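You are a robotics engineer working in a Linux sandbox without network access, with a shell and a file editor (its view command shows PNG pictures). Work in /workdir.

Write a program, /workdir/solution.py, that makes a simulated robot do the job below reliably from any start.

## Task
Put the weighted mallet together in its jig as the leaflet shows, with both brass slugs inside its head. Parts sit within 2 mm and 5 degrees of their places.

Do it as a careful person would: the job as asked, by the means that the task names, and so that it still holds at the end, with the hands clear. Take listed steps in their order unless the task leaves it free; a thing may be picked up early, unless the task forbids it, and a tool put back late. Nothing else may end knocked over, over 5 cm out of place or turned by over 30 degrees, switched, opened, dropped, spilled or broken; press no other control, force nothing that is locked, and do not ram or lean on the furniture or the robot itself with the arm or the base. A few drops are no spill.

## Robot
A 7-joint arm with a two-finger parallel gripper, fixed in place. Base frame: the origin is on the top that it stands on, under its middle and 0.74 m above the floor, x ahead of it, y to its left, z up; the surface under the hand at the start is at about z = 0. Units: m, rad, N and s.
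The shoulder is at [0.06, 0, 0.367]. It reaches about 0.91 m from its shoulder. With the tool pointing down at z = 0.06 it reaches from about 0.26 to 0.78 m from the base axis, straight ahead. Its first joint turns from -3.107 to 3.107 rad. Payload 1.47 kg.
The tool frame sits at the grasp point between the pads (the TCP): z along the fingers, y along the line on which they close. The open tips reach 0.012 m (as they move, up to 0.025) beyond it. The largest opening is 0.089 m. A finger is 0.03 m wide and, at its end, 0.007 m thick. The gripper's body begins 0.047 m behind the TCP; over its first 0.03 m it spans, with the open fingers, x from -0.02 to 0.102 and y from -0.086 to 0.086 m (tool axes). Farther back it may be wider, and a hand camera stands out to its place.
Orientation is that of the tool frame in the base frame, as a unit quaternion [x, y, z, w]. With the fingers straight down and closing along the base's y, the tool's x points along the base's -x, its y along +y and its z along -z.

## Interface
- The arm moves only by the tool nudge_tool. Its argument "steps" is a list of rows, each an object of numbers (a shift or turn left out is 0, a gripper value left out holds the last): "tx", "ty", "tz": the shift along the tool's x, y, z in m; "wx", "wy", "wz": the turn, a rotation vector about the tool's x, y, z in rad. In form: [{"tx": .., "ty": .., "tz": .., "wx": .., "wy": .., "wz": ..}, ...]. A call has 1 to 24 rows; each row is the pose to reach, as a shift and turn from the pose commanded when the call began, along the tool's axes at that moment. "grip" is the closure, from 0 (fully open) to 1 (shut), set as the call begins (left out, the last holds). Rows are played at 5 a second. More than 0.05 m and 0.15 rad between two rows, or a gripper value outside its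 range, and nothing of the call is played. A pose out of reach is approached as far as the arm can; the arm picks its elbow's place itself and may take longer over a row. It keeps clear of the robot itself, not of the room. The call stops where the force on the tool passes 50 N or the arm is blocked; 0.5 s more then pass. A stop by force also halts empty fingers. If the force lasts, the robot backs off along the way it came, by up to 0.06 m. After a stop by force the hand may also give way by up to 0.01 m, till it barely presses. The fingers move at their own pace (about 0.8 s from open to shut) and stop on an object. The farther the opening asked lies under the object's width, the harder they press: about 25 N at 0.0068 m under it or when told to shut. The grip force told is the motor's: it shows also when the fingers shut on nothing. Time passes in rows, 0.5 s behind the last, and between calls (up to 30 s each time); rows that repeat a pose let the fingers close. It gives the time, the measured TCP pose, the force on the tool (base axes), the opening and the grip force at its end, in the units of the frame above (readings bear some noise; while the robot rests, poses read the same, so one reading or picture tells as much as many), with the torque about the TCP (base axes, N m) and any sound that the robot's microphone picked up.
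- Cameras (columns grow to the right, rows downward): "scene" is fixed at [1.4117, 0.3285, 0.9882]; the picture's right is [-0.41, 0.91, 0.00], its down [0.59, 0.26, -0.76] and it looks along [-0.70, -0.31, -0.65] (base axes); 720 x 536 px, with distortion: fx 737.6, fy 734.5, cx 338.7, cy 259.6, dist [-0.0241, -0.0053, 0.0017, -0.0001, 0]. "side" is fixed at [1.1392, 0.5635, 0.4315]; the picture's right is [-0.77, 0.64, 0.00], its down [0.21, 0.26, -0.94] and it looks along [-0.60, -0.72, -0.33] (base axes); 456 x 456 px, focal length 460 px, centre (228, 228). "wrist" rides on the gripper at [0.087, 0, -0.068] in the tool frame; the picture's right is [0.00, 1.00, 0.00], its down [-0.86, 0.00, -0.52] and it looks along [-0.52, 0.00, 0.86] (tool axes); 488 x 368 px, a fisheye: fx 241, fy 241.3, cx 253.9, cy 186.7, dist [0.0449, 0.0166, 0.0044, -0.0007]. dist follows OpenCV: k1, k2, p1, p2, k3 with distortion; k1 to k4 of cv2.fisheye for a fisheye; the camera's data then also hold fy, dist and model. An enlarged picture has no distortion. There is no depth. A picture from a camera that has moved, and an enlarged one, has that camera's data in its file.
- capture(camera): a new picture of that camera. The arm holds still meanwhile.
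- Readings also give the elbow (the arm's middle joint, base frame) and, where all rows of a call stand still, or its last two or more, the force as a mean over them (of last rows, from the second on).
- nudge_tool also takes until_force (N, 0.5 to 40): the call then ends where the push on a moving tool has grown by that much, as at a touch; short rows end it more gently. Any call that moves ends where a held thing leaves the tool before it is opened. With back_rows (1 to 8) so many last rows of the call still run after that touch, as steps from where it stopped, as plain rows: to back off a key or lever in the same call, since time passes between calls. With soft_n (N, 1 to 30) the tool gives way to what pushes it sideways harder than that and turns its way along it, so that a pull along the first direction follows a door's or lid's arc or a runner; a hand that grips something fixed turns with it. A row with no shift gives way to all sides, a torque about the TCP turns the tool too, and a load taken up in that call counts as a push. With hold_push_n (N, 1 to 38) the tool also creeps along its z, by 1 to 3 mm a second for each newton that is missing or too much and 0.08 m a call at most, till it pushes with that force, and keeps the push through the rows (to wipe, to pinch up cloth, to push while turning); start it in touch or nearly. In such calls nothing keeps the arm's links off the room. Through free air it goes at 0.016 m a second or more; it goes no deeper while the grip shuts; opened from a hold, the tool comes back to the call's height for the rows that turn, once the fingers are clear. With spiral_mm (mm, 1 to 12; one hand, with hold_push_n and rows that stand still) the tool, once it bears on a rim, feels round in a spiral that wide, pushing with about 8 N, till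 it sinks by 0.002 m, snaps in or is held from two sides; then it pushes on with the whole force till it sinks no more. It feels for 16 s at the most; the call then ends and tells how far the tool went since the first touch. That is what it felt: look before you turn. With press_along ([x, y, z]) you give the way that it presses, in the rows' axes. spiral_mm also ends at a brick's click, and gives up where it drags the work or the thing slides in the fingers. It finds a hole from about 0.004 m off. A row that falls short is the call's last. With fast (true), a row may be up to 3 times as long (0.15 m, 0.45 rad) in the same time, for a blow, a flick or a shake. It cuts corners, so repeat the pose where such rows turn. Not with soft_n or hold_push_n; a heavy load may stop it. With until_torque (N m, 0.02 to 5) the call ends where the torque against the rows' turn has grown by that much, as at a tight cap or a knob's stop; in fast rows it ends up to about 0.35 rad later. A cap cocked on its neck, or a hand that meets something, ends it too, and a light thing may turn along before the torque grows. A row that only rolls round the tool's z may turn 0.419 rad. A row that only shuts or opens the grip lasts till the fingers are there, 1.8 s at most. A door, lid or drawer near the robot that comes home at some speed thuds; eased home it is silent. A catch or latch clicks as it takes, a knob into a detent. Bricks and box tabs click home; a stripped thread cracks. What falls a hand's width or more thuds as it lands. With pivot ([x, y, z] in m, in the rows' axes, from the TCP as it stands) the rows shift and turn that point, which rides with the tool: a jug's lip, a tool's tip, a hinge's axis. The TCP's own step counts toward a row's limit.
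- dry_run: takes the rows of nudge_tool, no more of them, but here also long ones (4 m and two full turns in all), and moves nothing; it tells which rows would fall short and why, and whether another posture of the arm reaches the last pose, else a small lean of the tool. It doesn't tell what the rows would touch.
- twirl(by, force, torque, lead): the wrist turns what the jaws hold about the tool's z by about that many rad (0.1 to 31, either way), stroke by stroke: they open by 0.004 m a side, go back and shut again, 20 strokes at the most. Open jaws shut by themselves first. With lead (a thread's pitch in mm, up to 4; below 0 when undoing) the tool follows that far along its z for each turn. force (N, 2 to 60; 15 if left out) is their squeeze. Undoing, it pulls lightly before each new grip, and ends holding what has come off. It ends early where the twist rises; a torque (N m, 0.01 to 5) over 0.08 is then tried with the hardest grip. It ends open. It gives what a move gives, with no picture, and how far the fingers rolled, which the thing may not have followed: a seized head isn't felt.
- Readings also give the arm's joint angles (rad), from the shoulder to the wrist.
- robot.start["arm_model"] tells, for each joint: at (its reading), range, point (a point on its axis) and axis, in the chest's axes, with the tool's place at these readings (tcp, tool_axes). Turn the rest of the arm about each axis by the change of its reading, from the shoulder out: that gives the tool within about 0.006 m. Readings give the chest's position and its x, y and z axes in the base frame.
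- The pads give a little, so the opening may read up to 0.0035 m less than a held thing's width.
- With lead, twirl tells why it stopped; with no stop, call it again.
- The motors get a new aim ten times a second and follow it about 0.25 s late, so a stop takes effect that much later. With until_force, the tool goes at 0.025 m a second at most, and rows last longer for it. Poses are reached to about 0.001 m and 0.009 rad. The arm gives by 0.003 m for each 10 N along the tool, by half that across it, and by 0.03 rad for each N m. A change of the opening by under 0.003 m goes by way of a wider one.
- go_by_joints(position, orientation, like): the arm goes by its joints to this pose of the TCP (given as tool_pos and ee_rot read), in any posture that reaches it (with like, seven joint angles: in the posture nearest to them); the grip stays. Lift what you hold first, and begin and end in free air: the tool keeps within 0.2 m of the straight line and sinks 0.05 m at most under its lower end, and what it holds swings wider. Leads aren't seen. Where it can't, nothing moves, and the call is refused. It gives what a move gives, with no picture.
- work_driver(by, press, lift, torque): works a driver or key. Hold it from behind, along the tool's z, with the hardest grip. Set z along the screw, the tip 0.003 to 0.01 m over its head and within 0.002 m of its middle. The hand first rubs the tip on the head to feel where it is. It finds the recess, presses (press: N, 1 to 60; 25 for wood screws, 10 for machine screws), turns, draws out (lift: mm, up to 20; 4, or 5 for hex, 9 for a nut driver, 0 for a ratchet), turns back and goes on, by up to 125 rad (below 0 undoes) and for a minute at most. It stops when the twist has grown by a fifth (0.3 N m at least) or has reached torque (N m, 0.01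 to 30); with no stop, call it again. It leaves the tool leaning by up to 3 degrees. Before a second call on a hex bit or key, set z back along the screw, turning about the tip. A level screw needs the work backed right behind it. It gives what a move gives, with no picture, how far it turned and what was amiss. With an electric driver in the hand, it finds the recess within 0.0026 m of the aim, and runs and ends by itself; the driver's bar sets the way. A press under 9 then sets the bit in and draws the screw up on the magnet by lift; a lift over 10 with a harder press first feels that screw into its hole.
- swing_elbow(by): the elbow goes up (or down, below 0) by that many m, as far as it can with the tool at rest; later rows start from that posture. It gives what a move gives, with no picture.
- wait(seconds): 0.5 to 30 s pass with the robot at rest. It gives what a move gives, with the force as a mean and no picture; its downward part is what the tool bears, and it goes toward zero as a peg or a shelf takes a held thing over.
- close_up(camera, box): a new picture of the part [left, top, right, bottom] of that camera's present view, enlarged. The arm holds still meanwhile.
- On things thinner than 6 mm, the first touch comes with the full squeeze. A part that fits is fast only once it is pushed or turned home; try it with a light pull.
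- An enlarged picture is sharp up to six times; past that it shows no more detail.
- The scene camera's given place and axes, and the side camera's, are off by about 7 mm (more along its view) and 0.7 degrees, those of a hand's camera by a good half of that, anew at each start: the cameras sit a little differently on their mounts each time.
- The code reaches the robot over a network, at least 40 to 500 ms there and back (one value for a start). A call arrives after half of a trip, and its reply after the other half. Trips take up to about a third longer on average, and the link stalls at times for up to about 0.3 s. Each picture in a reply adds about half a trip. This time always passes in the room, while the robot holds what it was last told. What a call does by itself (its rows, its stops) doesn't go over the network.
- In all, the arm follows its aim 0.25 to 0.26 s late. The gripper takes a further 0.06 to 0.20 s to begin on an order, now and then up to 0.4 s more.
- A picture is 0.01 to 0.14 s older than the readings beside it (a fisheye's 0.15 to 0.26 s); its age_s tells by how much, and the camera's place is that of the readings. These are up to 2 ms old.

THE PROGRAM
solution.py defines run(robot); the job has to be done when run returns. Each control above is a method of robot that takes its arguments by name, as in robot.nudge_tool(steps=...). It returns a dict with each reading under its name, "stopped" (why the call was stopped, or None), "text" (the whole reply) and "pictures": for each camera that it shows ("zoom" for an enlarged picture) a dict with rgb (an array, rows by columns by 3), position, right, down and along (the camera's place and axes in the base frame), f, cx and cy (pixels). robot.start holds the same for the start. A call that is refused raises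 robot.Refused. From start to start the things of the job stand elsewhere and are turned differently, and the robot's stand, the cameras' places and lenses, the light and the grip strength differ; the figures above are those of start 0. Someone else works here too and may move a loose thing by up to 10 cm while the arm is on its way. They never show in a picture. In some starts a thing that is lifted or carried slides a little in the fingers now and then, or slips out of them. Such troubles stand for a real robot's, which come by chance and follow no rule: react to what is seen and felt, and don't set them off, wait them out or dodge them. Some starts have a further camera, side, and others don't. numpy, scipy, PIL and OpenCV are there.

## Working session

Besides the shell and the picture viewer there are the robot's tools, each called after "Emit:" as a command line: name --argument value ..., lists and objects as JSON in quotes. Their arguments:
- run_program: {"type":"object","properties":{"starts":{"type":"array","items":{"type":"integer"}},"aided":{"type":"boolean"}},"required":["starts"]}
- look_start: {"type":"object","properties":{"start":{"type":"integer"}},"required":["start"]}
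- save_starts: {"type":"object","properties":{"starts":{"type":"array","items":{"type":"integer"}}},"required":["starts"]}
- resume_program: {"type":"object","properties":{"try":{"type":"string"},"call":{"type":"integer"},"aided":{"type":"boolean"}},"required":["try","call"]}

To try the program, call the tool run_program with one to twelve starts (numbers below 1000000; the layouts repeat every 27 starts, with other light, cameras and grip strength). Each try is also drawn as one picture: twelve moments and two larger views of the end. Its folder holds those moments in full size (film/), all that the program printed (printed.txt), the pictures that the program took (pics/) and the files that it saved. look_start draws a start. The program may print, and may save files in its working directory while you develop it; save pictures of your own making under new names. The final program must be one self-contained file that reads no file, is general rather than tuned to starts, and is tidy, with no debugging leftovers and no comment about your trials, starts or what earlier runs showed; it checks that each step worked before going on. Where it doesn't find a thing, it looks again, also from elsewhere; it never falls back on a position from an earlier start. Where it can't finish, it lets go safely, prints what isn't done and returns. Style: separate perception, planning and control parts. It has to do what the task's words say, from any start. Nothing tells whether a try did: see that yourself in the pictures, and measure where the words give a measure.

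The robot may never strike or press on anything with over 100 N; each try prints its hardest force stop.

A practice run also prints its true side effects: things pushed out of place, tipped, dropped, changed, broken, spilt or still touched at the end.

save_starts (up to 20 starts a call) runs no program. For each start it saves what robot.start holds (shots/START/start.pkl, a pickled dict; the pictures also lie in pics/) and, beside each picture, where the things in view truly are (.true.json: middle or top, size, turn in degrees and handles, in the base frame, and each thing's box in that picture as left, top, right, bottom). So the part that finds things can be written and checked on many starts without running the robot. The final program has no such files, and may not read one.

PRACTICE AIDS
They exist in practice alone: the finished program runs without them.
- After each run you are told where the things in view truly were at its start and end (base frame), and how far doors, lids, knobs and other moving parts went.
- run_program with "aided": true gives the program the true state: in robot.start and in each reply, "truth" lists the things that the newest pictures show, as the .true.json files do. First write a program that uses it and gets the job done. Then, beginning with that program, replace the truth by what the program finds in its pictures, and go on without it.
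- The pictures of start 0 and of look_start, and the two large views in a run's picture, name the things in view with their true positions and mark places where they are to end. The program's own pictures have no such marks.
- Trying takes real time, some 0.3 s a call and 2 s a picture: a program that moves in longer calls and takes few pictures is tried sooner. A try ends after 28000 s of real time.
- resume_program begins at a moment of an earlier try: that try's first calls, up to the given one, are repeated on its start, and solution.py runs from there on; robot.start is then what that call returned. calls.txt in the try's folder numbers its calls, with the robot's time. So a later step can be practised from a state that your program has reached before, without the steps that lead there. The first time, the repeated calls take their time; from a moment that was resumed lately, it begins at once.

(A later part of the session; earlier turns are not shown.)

```bash
cd /workdir && cat src/c_vision.py
```

```text
# =============================================================================
# Perception: pictures, and fitting the outline of a model to them
# =============================================================================

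# Colours as log(R/G) and log(B/G), taken relative to the green of the bench.
COLOURS = {'bench': (0.0, 0.0), 'grey': (0.10, 0.06), 'maple': (0.21, -0.18), 'brass': (0.25, -0.52),
           'walnut': (0.35, -0.11), 'red': (0.68, -0.16), 'blue': (-0.33, 0.36)}


def chroma(rgb):
    log = np.log(np.asarray(rgb, np.float32) + 4)
    return np.stack([log[..., 0] - log[..., 1], log[..., 2] - log[..., 1]], -1)


def tint_distance(tint, colour):
    """How far the tints are from a colour; one that is only deeper than the colour counts as near."""
    own = np.array(COLOURS[colour], np.float32)
    if colour in ('red', 'blue', 'brass'):
        tint = tint / np.maximum(tint @ own / (own @ own), 1)[..., None]
    return np.hypot(tint[..., 0] - own[0], tint[..., 1] - own[1])


def likeness(tint, colour):
    """From 0 to 1: how much nearer these tints are to one colour than to the others."""
    own = tint_distance(tint, colour)
    other = np.minimum.reduce([tint_distance(tint, name) for name in COLOURS if name != colour])
    return np.clip(0.5 + (other - own) / (other + own + 1e-6), 0, 1)


class View:
    """A picture with its camera."""

    def __init__(self, picture, correction=np.eye(4), blinds=(), doubt=0.025):
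        self.doubt = doubt      # how far off a place on the bench may be seen
        self.rgb = np.asarray(picture['rgb'], np.float32)
        self.height, self.width = self.rgb.shape[:2]
        axes = np.column_stack([picture['right'], picture['down'], picture['along']])
        self.given_pose = pose_of(picture['position'], Rotation.from_matrix(axes).as_matrix())
        self.pose = correction @ self.given_pose
        self.focal = np.array([picture['f'], picture.get('fy', picture['f'])], float)
        self.centre = np.array([picture['cx'], picture['cy']], float)
        self.model, self.dist = picture.get('model'), np.array(picture.get('dist', ()), float)
        self.blinds = list(blinds)
        self.smooth = cv2.GaussianBlur(self.rgb, (0, 0), 0.7)
        self.camera, self.is_enlarged, self.tint = None, False, None
        self._masks = {}

    @property
    def eye(self):
        return self.pose[:3, 3]

    def bench_tint(self):
        """The tint of the bench: the commonest one near that of the greenest pixels."""
        tint = chroma(self.smooth[::3, ::3]).reshape(-1, 2)
        tint = tint[(self.smooth[::3, ::3, 1].ravel() > 45) & (np.abs(tint).max(1) < 0.3)]
        green = -(2 * tint[:, 0] + tint[:, 1])
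        middle = np.median(tint[green >= np.percentile(green, 85)], 0)
        for _ in range(6):
            middle = np.median(tint[np.linalg.norm(tint - middle, axis=1) < 0.06], 0)
        return middle

    def balance(self, bench_tint):
        self.tint = chroma(self.smooth) - bench_tint

    def mask(self, colour):
        """For each pixel, from 0 to 1, how much it looks like the colour."""
        if colour not in self._masks:
            light = self.smooth.mean(2)
            if colour == 'paper':
                bench = np.median(light[self.mask('bench') > 0.7])
                mask = (tint_distance(self.tint, 'grey') < 0.11) * np.clip(2.5 * (light / bench - 1.15), 0, 1)
            elif colour == 'yellowish':
                mask = np.minimum(self.mask('brass') + self.mask('maple'), 1)
            elif colour == 'gleaming':
                mask = np.maximum(self.mask('yellowish'), self.smooth.min(2) > 200)
            else:
                mask = likeness(self.tint, colour) * (light > 14)
            self._masks[colour] = mask.astype(np.float32)
        return self._masks[colour]

    def pixels(self, local):
        """Pixels of points that are given in the camera's frame."""
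        if self.model == 'fisheye':
            radius = np.maximum(np.hypot(local[:, 0], local[:, 1]), 1e-9)
            angle = np.arctan2(radius, local[:, 2])
            bent = angle * np.polyval(np.r_[self.dist[::-1], 1], np.minimum(angle, 1.5) ** 2)
            plane = local[:, :2] * (bent / radius)[:, None]
        else:
            plane = local[:, :2] / np.maximum(local[:, 2:], 1e-4)
            if len(self.dist):
                k1, k2, p1, p2, k3 = self.dist
                x, y = plane.T
                r2 = np.minimum(x * x + y * y, 1.5)
                radial = 1 + r2 * (k1 + r2 * (k2 + r2 * k3))
                plane = np.column_stack([x * radial + 2 * p1 * x * y + p2 * (r2 + 2 * x * x),
                                         y * radial + p1 * (r2 + 2 * y * y) + 2 * p2 * x * y])
        return plane * self.focal + self.centre

    def project(self, points):
        return self.pixels(moved(inverse(self.pose), np.atleast_2d(points)))

    def rays(self, pixels):
        plane = ((np.atleast_2d(pixels) - self.centre) / self.focal).reshape(-1, 1, 2).astype(float)
        if self.model == 'fisheye':
            plane = cv2.fisheye.undistortPoints(plane, np.eye(3), self.dist)
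        elif len(self.dist):
            plane = cv2.undistortPoints(plane, np.eye(3), self.dist)
        return unit(np.c_[plane.reshape(-1, 2), np.ones(len(plane))]) @ self.pose[:3, :3].T

    def on_level(self, pixels, height):
        """Where the pixels' rays meet a level plane."""
        rays = self.rays(pixels)
        return self.eye + rays * ((height - self.eye[2]) / np.minimum(rays[:, 2], -1e-3))[:, None]

    def shows(self, points, blinds=(), border=2, bare=False):
        """Which points are in the picture and, unless bare, behind neither the robot nor the blinds."""
        points = np.atleast_2d(points)
        u, v = self.project(points).T
        seen = (u > border) & (v > border) & (u < self.width - 1 - border) & (v < self.height - 1 - border)
        seen &= unit(points - self.eye) @ self.pose[:3, 2] > 0.45
        if seen.any() and not bare:
            seen[seen] = ~hidden(self.eye, points[seen], self.blinds + list(blinds))
        return seen

    @staticmethod
    def sample(image, pixels):
        """The image's values at a two-dimensional array of pixels."""
        pixels = pixels.astype(np.float32)
        return cv2.remap(image, pixels[..., 0], pixels[..., 1], cv2.INTER_LINEAR, borderMode=cv2.BORDER_REPLICATE)

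    def looks(self, points, colour):
        """From 0 to 1, how much the picture has the colour at each point."""
        u, v = np.round(self.project(points)).astype(int).T
        return self.mask(colour)[np.clip(v, 0, self.height - 1), np.clip(u, 0, self.width - 1)]

    def silhouette(self, pieces):
        """The pixels that convex pieces cover, each given by its corners."""
        image = np.zeros((self.height, self.width), np.uint8)
        for corners in pieces:
            hull = cv2.convexHull(np.clip(self.project(corners), -3000, 3000).astype(np.float32))
            cv2.fillConvexPoly(image, np.round(hull * 8).astype(np.int32), 1, shift=3)
        return image > 0


@dataclass
class Outline:
    """Points on the edges of a model that a view should show."""
    points: np.ndarray      # in the model's frame
    pixels: np.ndarray
    normals: np.ndarray     # in the picture, pointing off the material
    is_rim: np.ndarray
    links: np.ndarray       # the two corners that each point lies between, and how far along


def _walk(ring, pixels, spacing):
    """Even steps round a closed ring of corners: rows of (corner, next corner, share of the way)."""
    following = np.roll(ring, -1)
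    lengths = np.minimum(np.linalg.norm(pixels[following] - pixels[ring], axis=1), 2000)
    ends = np.cumsum(lengths)
    count = max(int(ends[-1] / spacing), 12)
    along = (np.arange(count) + 0.5) * ends[-1] / count
    edge = np.minimum(np.searchsorted(ends, along), len(ring) - 1)
    return np.column_stack([ring[edge], following[edge], 1 - (ends[edge] - along) / np.maximum(lengths[edge], 1e-9)])


def _depth_inside(polygon, points):
    """How deep points lie in a convex polygon that runs counterclockwise."""
    edges = unit(np.roll(polygon, -1, 0) - polygon)
    offset = points[:, None] - polygon
    return (edges[:, 0] * offset[..., 1] - edges[:, 1] * offset[..., 0]).min(1)


def outline_of(shape, pose, view, blinds=(), spacing=6.0):
    to_camera = inverse(view.pose) @ pose
    corners = moved(to_camera, shape.corners)
    flat = corners[:, :2] / np.maximum(corners[:, 2:], 0.004) * view.focal[0]
    rings = [piece[cv2.convexHull(flat[piece].astype(np.float32), returnPoints=False).ravel()]
             for piece in shape.pieces]
    eye = inverse(to_camera)[:3, 3]
    rims = [rim for rim, side in shape.rims if unit(eye - shape.corners[rim].mean(0))[2] * side > 0.25]
    walks = [_walk(ring, flat, spacing) for ring in rings] + [_walk(rim, flat, spacing * 0.6) for rim in rims]
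    owner = np.concatenate([np.full(len(walk), k) for k, walk in enumerate(walks)])
    links = np.vstack(walks)
    first, second = links[:, 0].astype(int), links[:, 1].astype(int)
    depth = np.maximum(corners[:, 2], 0.004)
    links[:, 2] = links[:, 2] * depth[first] / (links[:, 2] * depth[first] + (1 - links[:, 2]) * depth[second])
    way = shape.corners[second] - shape.corners[first]
    points = shape.corners[first] + way * links[:, 2:]
    local = moved(to_camera, points)
    pixels = view.pixels(local)
    tangents = unit(view.pixels(moved(to_camera, points + 1e-4 * unit(way))) - pixels)
    normals = np.column_stack([tangents[:, 1], -tangents[:, 0]])
    is_rim = owner >= len(rings)
    keep = view.shows(moved(pose, points), blinds, border=4)
    beside = local[:, :2] / np.maximum(local[:, 2:], 0.004) * view.focal[0] + 1.5 * normals
    for k, ring in enumerate(rings):
        if len(rings) > 1 and len(ring) > 2:
            keep &= (owner == k) | is_rim | (_depth_inside(flat[ring], beside) < -1)
    return Outline(points[keep], pixels[keep], normals[keep], is_rim[keep], links[keep])


def find_edges(view, outline, colour, reach):
    """How far along its normal each outline point's edge lies, and whether there is one."""
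    side = 3
    offsets = np.arange(-reach - side - 1, reach + side + 1.5)
    pixels = outline.pixels[:, None] + offsets[:, None] * outline.normals[:, None]
    rgb = view.sample(view.smooth, pixels)
    tint = view.sample(view.tint, pixels)
    own, away = np.sqrt(likeness(tint, colour)), tint_distance(tint, colour)
    slope = np.linalg.norm(np.gradient(rgb, axis=1), axis=2)
    light = rgb.sum(2) + 20
    inner, outer, middle = slice(0, -2 * side), slice(2 * side, None), slice(side, -side)
    darker = 2.5 * (1 - light[:, outer] / light[:, inner])
    unlike = 1.6 * (away[:, outer] - away[:, inner]) / (away[:, outer] + away[:, inner] + 0.08)
    change = own[:, inner] * np.clip(np.where(outline.is_rim[:, None], darker, unlike), 0, 1)
    slope, offsets = slope[:, middle], offsets[middle]
    score = change * np.sqrt(slope) * np.exp(-0.5 * (offsets / (reach + 1)) ** 2)
    rows = np.arange(len(score))
    best = np.clip(score.argmax(1), 1, len(offsets) - 2)
    found = change[rows, best] > 0.3
    best = np.clip(best - 1 + slope[rows[:, None], best[:, None] + [-1, 0, 1]].argmax(1), 1, len(offsets) - 2)
    before, at, after = slope[rows[:, None], best[:, None] + [-1, 0, 1]].T
    fine = np.clip(0.5 * (before - after) / np.minimum(before - 2 * at + after, -1e-6), -0.5, 0.5)
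    return offsets[best] + fine, found


@dataclass
class Fit:
    pose: np.ndarray
    support: float = 0.0        # the share of the outline at which the picture has a matching edge
    count: int = 0              # the number of outline points that were in view
    information: np.ndarray = field(default_factory=lambda: np.zeros((6, 6)))


def fit_outline(shape, guess, views, spread, axes=np.eye(3), blinds=(), reach=0.006):
    """The pose at which the shape's outline lies on the edges in the views.

    spread tells how far the pose may be from the guess, as shifts along and turns about the
    given axes; reach is how far from the guessed outline the first search for edges goes.
    """
    both = np.kron(np.eye(2), axes)
    prior = both @ np.diag(1 / np.square(spread)) @ both.T
    fit = Fit(guess)
    for share in (1, 1, 0.6, 0.4, 0.25, 0.12, 0, 0):
        rows, misses, noises, count = [], [], [], 0
        for view in views:
            outline = outline_of(shape, fit.pose, view, blinds)
            count += len(outline.points)
            if not len(outline.points):
                continue
            per_metre = view.focal[0] / np.linalg.norm(fit.pose[:3, 3] - view.eye)
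            haze = max(shape.haze * per_metre, 0.6)
            window = int(np.clip(share * reach * per_metre, 1 + 2 * haze, 70))
            offsets, found = find_edges(view, outline, shape.colour, window)
            points = moved(fit.pose, outline.points[found])
            pull = np.column_stack([((view.project(points + 1e-5 * axis) - outline.pixels[found])
                                     * outline.normals[found]).sum(1) / 1e-5 for axis in np.eye(3)])
            rows.append(np.c_[pull, np.cross(points - fit.pose[:3, 3], pull)])
            misses.append(offsets[found])
            noises.append(np.tile([haze, max(0.3 * window, 1.3 * haze), haze * np.sqrt(max(found.sum() / 25, 1))],
                                  (found.sum(), 1)))
        if sum(map(len, misses)) < 6:
            return Fit(guess, 0.0, count)
        rows, misses, (hazes, scales, sizes) = np.vstack(rows), np.concatenate(misses), np.vstack(noises).T
        step, weights = np.zeros(6), 1 / (1 + (misses / scales / 3) ** 2)
        for _ in range(5):
            weighted = rows.T * weights / sizes ** 2
            step = np.linalg.solve(weighted @ rows + prior, weighted @ misses - prior @ twist_to(guess, fit.pose))
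            weights = 1 / (1 + ((misses - rows @ step) / scales) ** 2) ** 1.5
        support = np.sum(np.abs(misses - rows @ step) < 2.5 * hazes) / count
        fit = Fit(nudged(fit.pose, step), support, count, weighted @ rows)
    return fit
```

```bash
cd /workdir && cat src/d_finding.py
```

```text
# =============================================================================
# Perception: finding the things
# =============================================================================

ON_LEVEL = np.array([1, 1, 1e-3, 1e-3, 1e-3, 1])     # frees a resting thing to slide and to turn only


def search_level(views, marks, cell, yaws, around, radius):
    """The flat pose at which marked points best show their colours.

    marks are rows of (points on one level, colour, weight); a weight below 0 asks for another colour.
    """
    size = max(np.linalg.norm(points[:, :2], axis=1).max() for points, _, _ in marks)
    half = int(size / cell) + 2
    steps = np.arange(-int(radius / cell) - half, int(radius / cell) + half + 1) * cell
    xs, ys = np.meshgrid(around[0] + steps, around[1] + steps)
    evidence = []
    for points, colour, _ in marks:
        places = np.column_stack([xs.ravel(), ys.ravel(), np.full(xs.size, points[0, 2])])
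        votes, voters = np.zeros(xs.size), np.full(xs.size, 0.2)
        for view in views:
            seen = np.flatnonzero(view.shows(places, bare=True))
            seen = seen[view.shows(places[seen])]
            if len(seen):
                votes[seen] += 2 * view.looks(places[seen], colour) - 1
                voters[seen] += 1
        evidence.append((votes / voters).reshape(xs.shape).astype(np.float32))
    too_far = np.hypot(xs - around[0], ys - around[1]) > radius
    best = (-np.inf, None)
    for yaw in yaws:
        score = np.zeros(xs.shape, np.float32)
        for (points, _, weight), layer in zip(marks, evidence):
            kernel = np.zeros((2 * half + 1, 2 * half + 1), np.float32)
            u, v = np.round(moved(flat_pose(0, 0, 0, yaw), points)[:, :2] / cell).astype(int).T + half
            np.add.at(kernel, (v, u), weight / len(points))
            score += cv2.filter2D(layer, -1, kernel)
        score[too_far] = -np.inf
        top = np.unravel_index(score.argmax(), score.shape)
        if score[top] > best[0]:
            best = (score[top], flat_pose(xs[top], ys[top], 0, yaw))
    return best[1]


def frame_points(x0, x1, y0, y1, level, step):
    """Points along the four sides of a rectangle."""
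    xs, ys = (np.linspace(a, b, int((b - a) / step) + 2) for a, b in ((x0, x1), (y0, y1)))
    return np.vstack([grid(xs, (y0, y1), [level]), grid((x0, x1), ys, [level])])


def find_jig(view):
    """The jig's pose and a score, from the pattern of its blue stops on the grey plate."""
    count, _, sizes, centres = cv2.connectedComponentsWithStats((view.mask('blue') > 0.6).astype(np.uint8))
    largest = [k for k in np.argsort(-sizes[:, 4]) if k and sizes[k, 4] > 12][:25]
    if len(largest) < 2:
        return None, 0.0
    blobs = view.on_level(centres[largest], 0.018)[:, :2]
    pattern = np.vstack([grid((-0.029, 0.029), (-0.0625, 0.0625)), [(0.237, 0)]])
    blue = np.array([box.pose[:3, 3] + Z * box.half[2] for box in STOPS.boxes + STOPS.boxes[-1:] * 3])
    grey = grid(np.linspace(0.06, 0.2, 5), (-0.06, 0, 0.06), [JIG_TOP])
    bench = frame_points(-0.08, 0.29, -0.11, 0.11, 0, 0.05)
    best = (None, 0.0)
    for a, b in itertools.permutations(blobs, 2):
        for p, q in itertools.combinations(pattern, 2):
            if abs(np.linalg.norm(b - a) - np.linalg.norm(q - p)) < 0.015:
                pose = flat_pose(0, 0, 0, np.arctan2(*(b - a)[::-1]) - np.arctan2(*(q - p)[::-1]))
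                pose[:2, 3] = (a + b) / 2 - pose[:2, :2] @ (p + q) / 2
                score = np.prod([np.mean(view.looks(moved(pose, points), colour) * view.shows(moved(pose, points)))
                                 for points, colour in ((blue, 'blue'), (grey, 'grey'), (bench, 'bench'))])
                if score > best[1] and np.linalg.norm(pose[:2, 3] - SHOULDER[:2]) < FARTHEST:
                    best = (pose, score)
    if best[0] is None:
        return best
    fit = fit_outline(STOPS, best[0], [view], 0.02 * ON_LEVEL * (1, 1, 1, 1, 1, 5), reach=0.008)
    return fit.pose, best[1] * fit.support


def find_leaflet(views, jig):
    """The fit of the leaflet: a white board that leans back, with bench before it."""
    marks = []
    for up in (0.01, 0.1, 0.2, 0.29):
        marks.append((moved(BOARD_POSE, grid(np.linspace(-0.195, 0.195, 14), [up], [0])), 'paper', 1))
        marks.append((moved(BOARD_POSE, grid((-0.235, 0.235), [up], [0])), 'paper', -0.5))
    marks.append((moved(BOARD_POSE, grid(np.linspace(-0.19, 0.19, 14), [0.335], [0])), 'paper', -1))
    marks.append((grid(np.linspace(-0.19, 0.19, 14), [-0.12], [0]), 'bench', 2))
    fit = Fit(search_level(views, marks, 0.0125, np.arange(0, 360, 5) * DEG, jig[:3, 3], 0.6))
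    for reach in (0.025, 0.012):
        fit = fit_outline(LEAFLET, fit.pose, views, 0.02 * ON_LEVEL * (1, 1, 1, 1, 1, 4), reach=reach)
    return fit


def find_wall(views, leaflet):
    """The foot of the wooden wall behind the leaflet, as a pose with y into the wall; or None."""
    along = np.linspace(-0.9, 0.9, 37)
    marks = np.vstack([grid(along, [-0.03], [0]), grid(along, [0], (0.02, 0.07))])
    poses = np.array([leaflet @ flat_pose(0, back, 0, yaw * DEG)
                      for back in np.arange(0.09, 0.33, 0.012) for yaw in np.arange(-24, 25, 1.5)])
    points = (marks @ poses[:, :3, :3].swapaxes(1, 2) + poses[:, None, :3, 3]).reshape(-1, 3)
    total = np.zeros(len(poses))
    for view in views:
        seen = view.shows(points, LEAFLET.boxes_at(leaflet))
        bench, wood = ((view.looks(points, colour) * seen).reshape(len(poses), -1) for colour in ('bench', 'maple'))
        total += (bench[:, :len(along)] * wood[:, len(along):].reshape(len(poses), len(along), 2).min(2)).sum(1)
    return poses[total.argmax()] if total.max() > 3 else None


@dataclass
class Blob:
    """A patch of one colour in a view."""
    mask: np.ndarray
    place: np.ndarray       # on the bench
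    area: float             # across the line of sight


def colour_in(view, shape):
    """The colour that a shape has in a view; small as it is in a wide one, brass pales."""
    return 'yellowish' if shape is SLUG and not view.is_enlarged else shape.colour


def unexplained(view, shape, world, but=()):
    """The pixels that have the shape's colour and belong to nothing known."""
    mask = (view.mask(colour_in(view, shape)) > 0.55).astype(np.uint8)
    known = [thing for thing in world.things(but) if thing.shape.colour in (shape.colour, 'maple', 'brass')]
    mask[view.silhouette([box.grown(thing.doubt + 0.001).corners() for thing in known for box in thing.boxes()
                          if view.shows(box.pose[:3, 3], border=-150, bare=True)[0]])] = 0
    return cv2.morphologyEx(mask, cv2.MORPH_OPEN, np.ones((3, 3), np.uint8))


def blobs_in(view, shape, world, but=(), least=0.25):
    """The unexplained patches of about the shape's size, or down to the least share of its smallest face."""
    _, labels, sizes, centres = cv2.connectedComponentsWithStats(unexplained(view, shape, world, but), connectivity=4)
    faces, found = np.prod(shape.size) / shape.size, []
    for k in np.flatnonzero(sizes[1:, 4] > 10) + 1:
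        place = view.on_level(centres[k], shape.size.min() / 2)[0]
        area = sizes[k, 4] * (np.linalg.norm(place - view.eye) / view.focal[0]) ** 2
        if (least * faces.min() < area < 1.8 * np.linalg.norm(faces) and world.is_workplace(place)
                and view.shows(place, world.backdrop())[0]):
            found.append(Blob(ndimage.binary_fill_holes(labels == k), place, area))
    return found


def overlap(view, shape, pose, blob, blinds=None):
    """Shared area over joint area of a blob and a shape's silhouette, leaving out what is hidden."""
    drawn = view.silhouette([moved(pose, shape.corners[piece]) for piece in shape.pieces])
    extra = np.argwhere(drawn & ~blob.mask)[:, ::-1]
    missed = len(extra)
    if missed and blinds is not None:
        some = extra[::max(missed // 200, 1)]
        missed *= 0.3 + 0.7 * np.mean(view.shows(view.on_level(some, pose[2, 3]), blinds, border=-1))
    return np.count_nonzero(drawn & blob.mask) / (np.count_nonzero(blob.mask) + missed)


def match_blob(view, shape, blob, world, but=()):
    """The resting pose of the shape that suits a blob best, and a score from 0 to 1."""
    pixels = np.argwhere(blob.mask)[:, ::-1]
    blinds, options = world.blinds(but), []
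    for number, rest in enumerate(shape.rests):
        level = world.floor_under(blob.place) - shape.lowest(pose_of(rotation=rest))
        points = view.on_level(pixels[::max(len(pixels) // 400, 1)], level)[:, :2].astype(np.float32)
        middle, _, angle = cv2.minAreaRect(points)
        yaws = angle + np.arange(0, 360 if shape is HANDLE else 180, 90 if shape.size.max() > 0.1 else 15)
        poses = [flat_pose(*middle, level, yaw * DEG) @ pose_of(rotation=rest)
                 for yaw in ([0] if shape.is_round and not number else yaws)]
        poses.sort(key=lambda pose: -overlap(view, shape, pose, blob))
        if shape is CORE:
            poses[1] = nudged(poses[0], np.r_[0, 0, 0, Z * np.pi / 2])
        for pose in poses[:2 if shape in (CORE, HANDLE) else 1]:
            if overlap(view, shape, pose, blob, blinds) > 0.35:
                fit = fit_resting(shape, pose, [view], 0.008, blinds)
                score = 0.75 * overlap(view, shape, fit.pose, blob, blinds) + 0.25 * fit.support
                options.append((fit.pose, score - 0.03 * (number > 0)))
    return max(options, key=lambda option: option[1], default=(None, 0.0))


def fit_resting(shape, guess, views, reach, blinds):
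    """Fits a thing that rests on its support."""
    spin = 1e-3 if shape.is_round and abs(guess[2, 2]) > 0.7 else 15
    return fit_outline(shape, guess, views, 0.02 * ON_LEVEL * (1, 1, 1, 1, 1, spin), blinds=blinds, reach=reach)


def stands_free(view, place, radius, world):
    """Whether there is bench or jig round a place, as there is round a part of this job."""
    ring = circle(radius + 0.03, 0) + np.r_[place[:2], 0]
    ring = ring[view.shows(ring, world.blinds())]
    on_jig = np.array([world.floor_under(point) > 0 for point in ring])
    return len(ring) > 4 and np.mean((view.looks(ring, 'bench') > 0.5) | on_jig) > 0.55


def spot_rack(view, world):
    """A rough pose of the rack, a grey bar under something like a dowel; or None."""
    top = grid(np.linspace(-0.078, 0.078, 9), (-0.015, 0.015), [0.011])
    around = frame_points(-0.105, 0.105, -0.044, 0.044, 0, 0.035)
    frames = np.array([flat_pose(0, 0, 0.011, yaw) @ pose_of(-slot[:3, 3] * X)
                       for yaw in np.arange(0, 360, 6) * DEG for slot in RACK_SLOTS[:2]])
    offsets = np.vstack([top, around]) @ frames[:, :3, :3].swapaxes(1, 2) + frames[:, None, :3, 3]
    best, highest = None, 0.4
    for blob in blobs_in(view, DOWEL, world):
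        foot = view.on_level(np.argwhere(blob.mask)[:, ::-1].mean(0), 0.042)[0] * (1, 1, 0)
        points = (offsets + foot).reshape(-1, 3)
        seen = view.shows(points, world.backdrop() + world.fixtures()).reshape(len(frames), -1)
        grey, wood, bench = (view.looks(points, colour).reshape(seen.shape) for colour in ('grey', 'maple', 'bench'))
        values = np.c_[np.maximum(grey, 0.7 * wood)[:, :len(top)], bench[:, len(top):]]
        values = np.where(seen, values, 0.55)
        scores = values[:, :len(top)].mean(1) ** 2 * values[:, len(top):].mean(1)
        if scores.max() > highest:
            best, highest = shifted(frames[scores.argmax()], foot), scores.max()
    return best


def presence(view, shape, pose, blinds):
    """The share of a thing's visible part that has its colour, and the share of it that is visible."""
    points = moved(pose, shape.inside)
    seen = view.shows(points, blinds)
    colour = 'gleaming' if shape is SLUG else shape.colour
    return (np.mean(view.looks(points[seen], colour) > 0.4) if seen.any() else 0.0), seen.mean()


def solve_mount(sightings, jig):
    """The error of the hand camera's mount and the jig's pose, from fits of the jig in several views.

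    A sighting holds the camera's given pose, the pose that was taken for it, and the fit.
    """
    seen, weights = [], []
    for _, taken, fit in sightings:
        swing = np.block([[np.eye(3), np.cross(np.eye(3), taken[:3, 3] - fit.pose[:3, 3])], [np.zeros((3, 3)), np.eye(3)]])
        noise = swing @ np.diag([3e-4] * 3 + [1e-3] * 3) ** 2 @ swing.T
        covariance = np.linalg.inv(fit.information + np.eye(6)) + noise
        seen.append(inverse(taken) @ fit.pose)
        weights.append(np.linalg.cholesky(np.linalg.inv(covariance)).T)

    def poses(values):
        return nudged(np.eye(4), values[:6]), nudged(jig, np.r_[values[6:8], -jig[2, 3], 0, 0, values[8]])

    def misses(values):
        mount, place = poses(values)
        return np.concatenate([weight @ twist_to(place, given @ mount @ local)
                               for (given, _, _), local, weight in zip(sightings, seen, weights)]
                              + [values[:6] / ([0.005] * 3 + [0.008] * 3)])

    solution = least_squares(misses, np.zeros(9), x_scale=1e-3, loss='soft_l1', f_scale=2)
    spread = np.sqrt(np.diag(np.linalg.inv(solution.jac.T @ solution.jac)))
    return *poses(solution.x), np.linalg.norm(spread[6:8])


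def fit_between_pads(shape, guess, axes, views, blinds):
    """Fits a part that lies nearly as guessed between the pads; axes are the tool's."""
    return fit_outline(shape, guess, views, np.array([0.002, 0.0008, 0.002, 0.01, 0.04, 0.01]), axes, blinds, 0.005)


def fit_seated(shape, seat, views, world):
    """The pose of the part that sits at this seat in the jig, or None if there is none or it isn't home."""
    blinds = world.blinds()
    if shape is SLUG:
        return seat if is_slug_flush(seat, views[0], world) else None
    spread = {DOWEL: (0.0005, 0.0005, 0.01, 0.02, 0.02, 1e-4),
              HANDLE: (0.002, 0.002, 0.0003, 0.003, 0.003, 0.03)}.get(shape, (0.002, 0.002, 0.005, 0.04, 0.04, 0.03))
    fit = fit_outline(shape, seat, views, np.array(spread), blinds=blinds, reach=0.004)
    is_plain = fit.count > 15 and fit.support > 0.6 and presence(views[0], shape, fit.pose, blinds)[0] > 0.6
    return fit.pose if is_plain and is_home(shape, fit.pose, seat) else None


def is_slug_flush(seat, view, world):
    """Whether there is brass in the core's hole and none beside it, as there would be if it stood out."""
    dowels = [box.grown(0.0015) for thing in world.built if thing.shape is DOWEL for box in thing.boxes()]
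    top = moved(seat, np.vstack([circle(radius, 0.0115) for radius in (0.003, 0.0055, 0.0075)]))
    beside = moved(seat, circle(0.012, 0.0125, 48))
    top, beside = (view.looks(points, colour)[view.shows(points, dowels)]
                   for points, colour in ((top, 'gleaming'), (beside, 'brass')))
    return len(top) > 14 and np.mean(top > 0.4) > 0.7 and np.sum(beside > 0.5) < 6


def is_home(shape, pose, seat):
    """Whether a part sits at its seat. Its neighbours hold each part sideways, all but the handle's far end."""
    miss = inverse(seat) @ shape.nearest_turn(pose, seat)
    aside, high = {HANDLE: (0.0016, 0.002), DOWEL: (0.0025, 0.0025)}.get(shape, (0.003, 0.0018))
    return np.hypot(*miss[:2, 3]) < aside and abs(miss[2, 3]) < high and gap(np.eye(4), miss)[1] < 4 * DEG


class Evidence:
    """What a view shows of a part whose pose is not known: where its colour is, and rays that must meet it."""

    def __init__(self, view, shape, place, radius, world):
        self.view, self.shape, self.blinds = view, shape, world.blinds()
        own = ndimage.binary_fill_holes(view.mask(colour_in(view, shape)) > 0.45)
        pixel_size = np.linalg.norm(place - view.eye) / view.focal[0]
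        self.away = ndimage.distance_transform_edt(~own) * pixel_size
        _, labels, sizes, _ = cv2.connectedComponentsWithStats(unexplained(view, shape, world))
        is_small = np.hypot(sizes[:, 2], sizes[:, 3]) * pixel_size < 1.3 * np.linalg.norm(shape.size) + 0.01
        pixels = np.argwhere((labels > 0) & is_small[labels])[:, ::-1]
        rays = view.rays(pixels[::len(pixels) // 600 + 1]) if len(pixels) else np.empty((0, 3))
        nearest = view.eye + rays * (rays @ (place - view.eye))[:, None]
        keep = np.linalg.norm(nearest - place, axis=1) < radius
        keep[keep] = ~hidden(view.eye, nearest[keep], world.backdrop())
        self.rays = rays[keep][::keep.sum() // 60 + 1]

    def misfit(self, poses, points):
        """For each pose: how far the part's points stray from its colour, plus how far the rays pass it by."""
        view, flat = self.view, points.reshape(-1, 3)
        u, v = np.round(view.project(flat)).astype(int).T
        stray = np.minimum(self.away[np.clip(v, 0, view.height - 1), np.clip(u, 0, view.width - 1)], 0.006)
        stray[stray > 0] *= np.where(view.shows(flat[stray > 0], self.blinds), 1, 0.05)
        passing = np.full((len(poses), len(self.rays)), 0.008)
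        for box in self.shape.boxes:
            frames = poses @ box.pose
            way = np.abs(self.rays @ frames[:, :3, :3])
            moment = np.abs(np.cross((frames[:, None, :3, 3] - view.eye), self.rays) @ frames[:, :3, :3])
            extent = np.roll(way, 1, 2) * np.roll(box.half, 2) + np.roll(way, 2, 2) * np.roll(box.half, 1)
            passing = np.minimum(passing, ((moment - extent) / np.sqrt(1.0001 - way ** 2)).max(2) - box.rounding)
        return stray.reshape(len(poses), -1).mean(1) + np.maximum(passing, 0).sum(1) / max(len(self.rays), 1)


def seek_poses(shape, starts, evidence, spread, axes=np.eye(3), solids=()):
    """The few poses that suit the evidence best, found by ever smaller random steps from the best starts."""
    random = np.random.default_rng(0)
    corners = shape.corners[np.concatenate(shape.pieces)]
    marks = np.vstack([points[random.permutation(len(points))[:28]] for points in (corners, shape.inside)])

    def misfit(poses):
        points = marks @ poses[:, :3, :3].swapaxes(1, 2) + poses[:, None, :3, 3]
        depth = np.min([points[..., 2]] + [box.distance(points) for box in solids], axis=0)
        return np.mean([view.misfit(poses, points) for view in evidence], 0) + np.maximum(-depth, 0).mean(1)

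    poses = starts[np.argsort(misfit(starts))[:20]]
    for scale in np.geomspace(1, 0.05, 18):
        steps = random.normal(size=(len(poses), 16, 6)) * spread * scale
        steps[:, 0] = 0
        options = scattered(np.repeat(poses, 16, 0), steps.reshape(-1, 6), axes)
        misfits = misfit(options).reshape(len(poses), 16)
        poses = options[misfits.argmin(1) + 16 * np.arange(len(poses))]
    distinct = []
    for pose in poses[np.argsort(misfits.min(1))]:
        if not any(is_near(shape.nearest_turn(pose, other), other, 0.004, 0.15) for other in distinct):
            distinct.append(pose)
    return distinct[:4]


def fit_held(shape, guess, axes, views, world):
    """Fits a part in the hand, which may have slid and turned between the pads."""
    fit = fit_between_pads(shape, guess, axes, views, world.blinds())
    if fit.support > 0.72:
        return fit
    spread = np.array([0.004, 0, 0.004, 0, 0.15, 0])
    starts = scattered(np.tile(guess, (600, 1, 1)), np.random.default_rng(0).normal(size=(600, 6)) * 2 * spread, axes)
    evidence = [Evidence(view, shape, guess[:3, 3], shape.size.max() / 2 + 0.02, world) for view in views]
    other = max((fit_between_pads(shape, pose, axes, views, world.blinds())
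                 for pose in seek_poses(shape, starts, evidence, spread, axes)), key=lambda option: option.support)
    return other if other.support > fit.support + 0.08 else fit


def fit_fallen(shape, place, views, world):
    """Fits a part that lies near the place, however tilted and on whatever, to views from several sides."""
    radius, blinds, random = shape.size.max() / 2 + 0.04, world.blinds(), np.random.default_rng(0)
    evidence = [Evidence(view, shape, place, radius, world) for view in views]
    sights = [(seen.view.eye, unit(np.median(seen.rays, 0))) for seen in evidence if len(seen.rays) > 8]
    if len(sights) < 2:
        return Fit(pose_of(place))
    across = [np.eye(3) - np.outer(ray, ray) for _, ray in sights]
    middle = np.linalg.solve(sum(across) + 0.01 * np.eye(3),
                             sum(part @ eye for part, (eye, _) in zip(across, sights)) + 0.01 * place)
    spread = np.r_[np.full(3, 0.002 + 0.03 * shape.size.max()), np.full(3, 0.25)]
    starts = np.array([pose_of(middle, turn(Z * yaw) @ rest) for yaw in np.arange(0, 360, 3) * DEG for rest in shape.rests])
    starts = np.concatenate([scattered(starts, random.normal(size=(len(starts), 6)) * spread * (1, 1, 1, tilt, tilt, 0))
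                             for tilt in (0, 0, 0.5, 0.5, 1, 1, 2, 2, 3)])
    solids = [box for box in blinds if box.distance(middle) < radius]
    poses = seek_poses(shape, starts, evidence, spread, solids=solids)
    if shape is CORE:
        poses.append(poses[0] @ flat_pose(0, 0, 0, np.pi / 2))
    fit = max((fit_outline(shape, pose, views, 2 * spread, blinds=blinds, reach=0.005) for pose in poses),
              key=lambda option: option.support * min(option.count / 60, 1))
    if shape.is_round:
        axis = fit.pose[:3, 2]
        level = unit(np.cross(Z + 1e-6 * X, axis))
        fit.pose = pose_of(fit.pose[:3, 3], np.column_stack([np.cross(level, axis), level, axis]))
    flat = pose_of(fit.pose[:3, 3], swing_between(fit.pose[:3, :3] @ upmost_axis(fit.pose), Z) @ fit.pose[:3, :3])
    flat = shifted(flat, Z * (world.floor_under(flat[:3, 3]) - shape.lowest(flat)))
    is_flat = is_near(flat, fit.pose, 0.002, 0.02 + 0.002 / shape.size.max())
    return fit_resting(shape, flat, views, 0.002, blinds) if is_flat else fit
```

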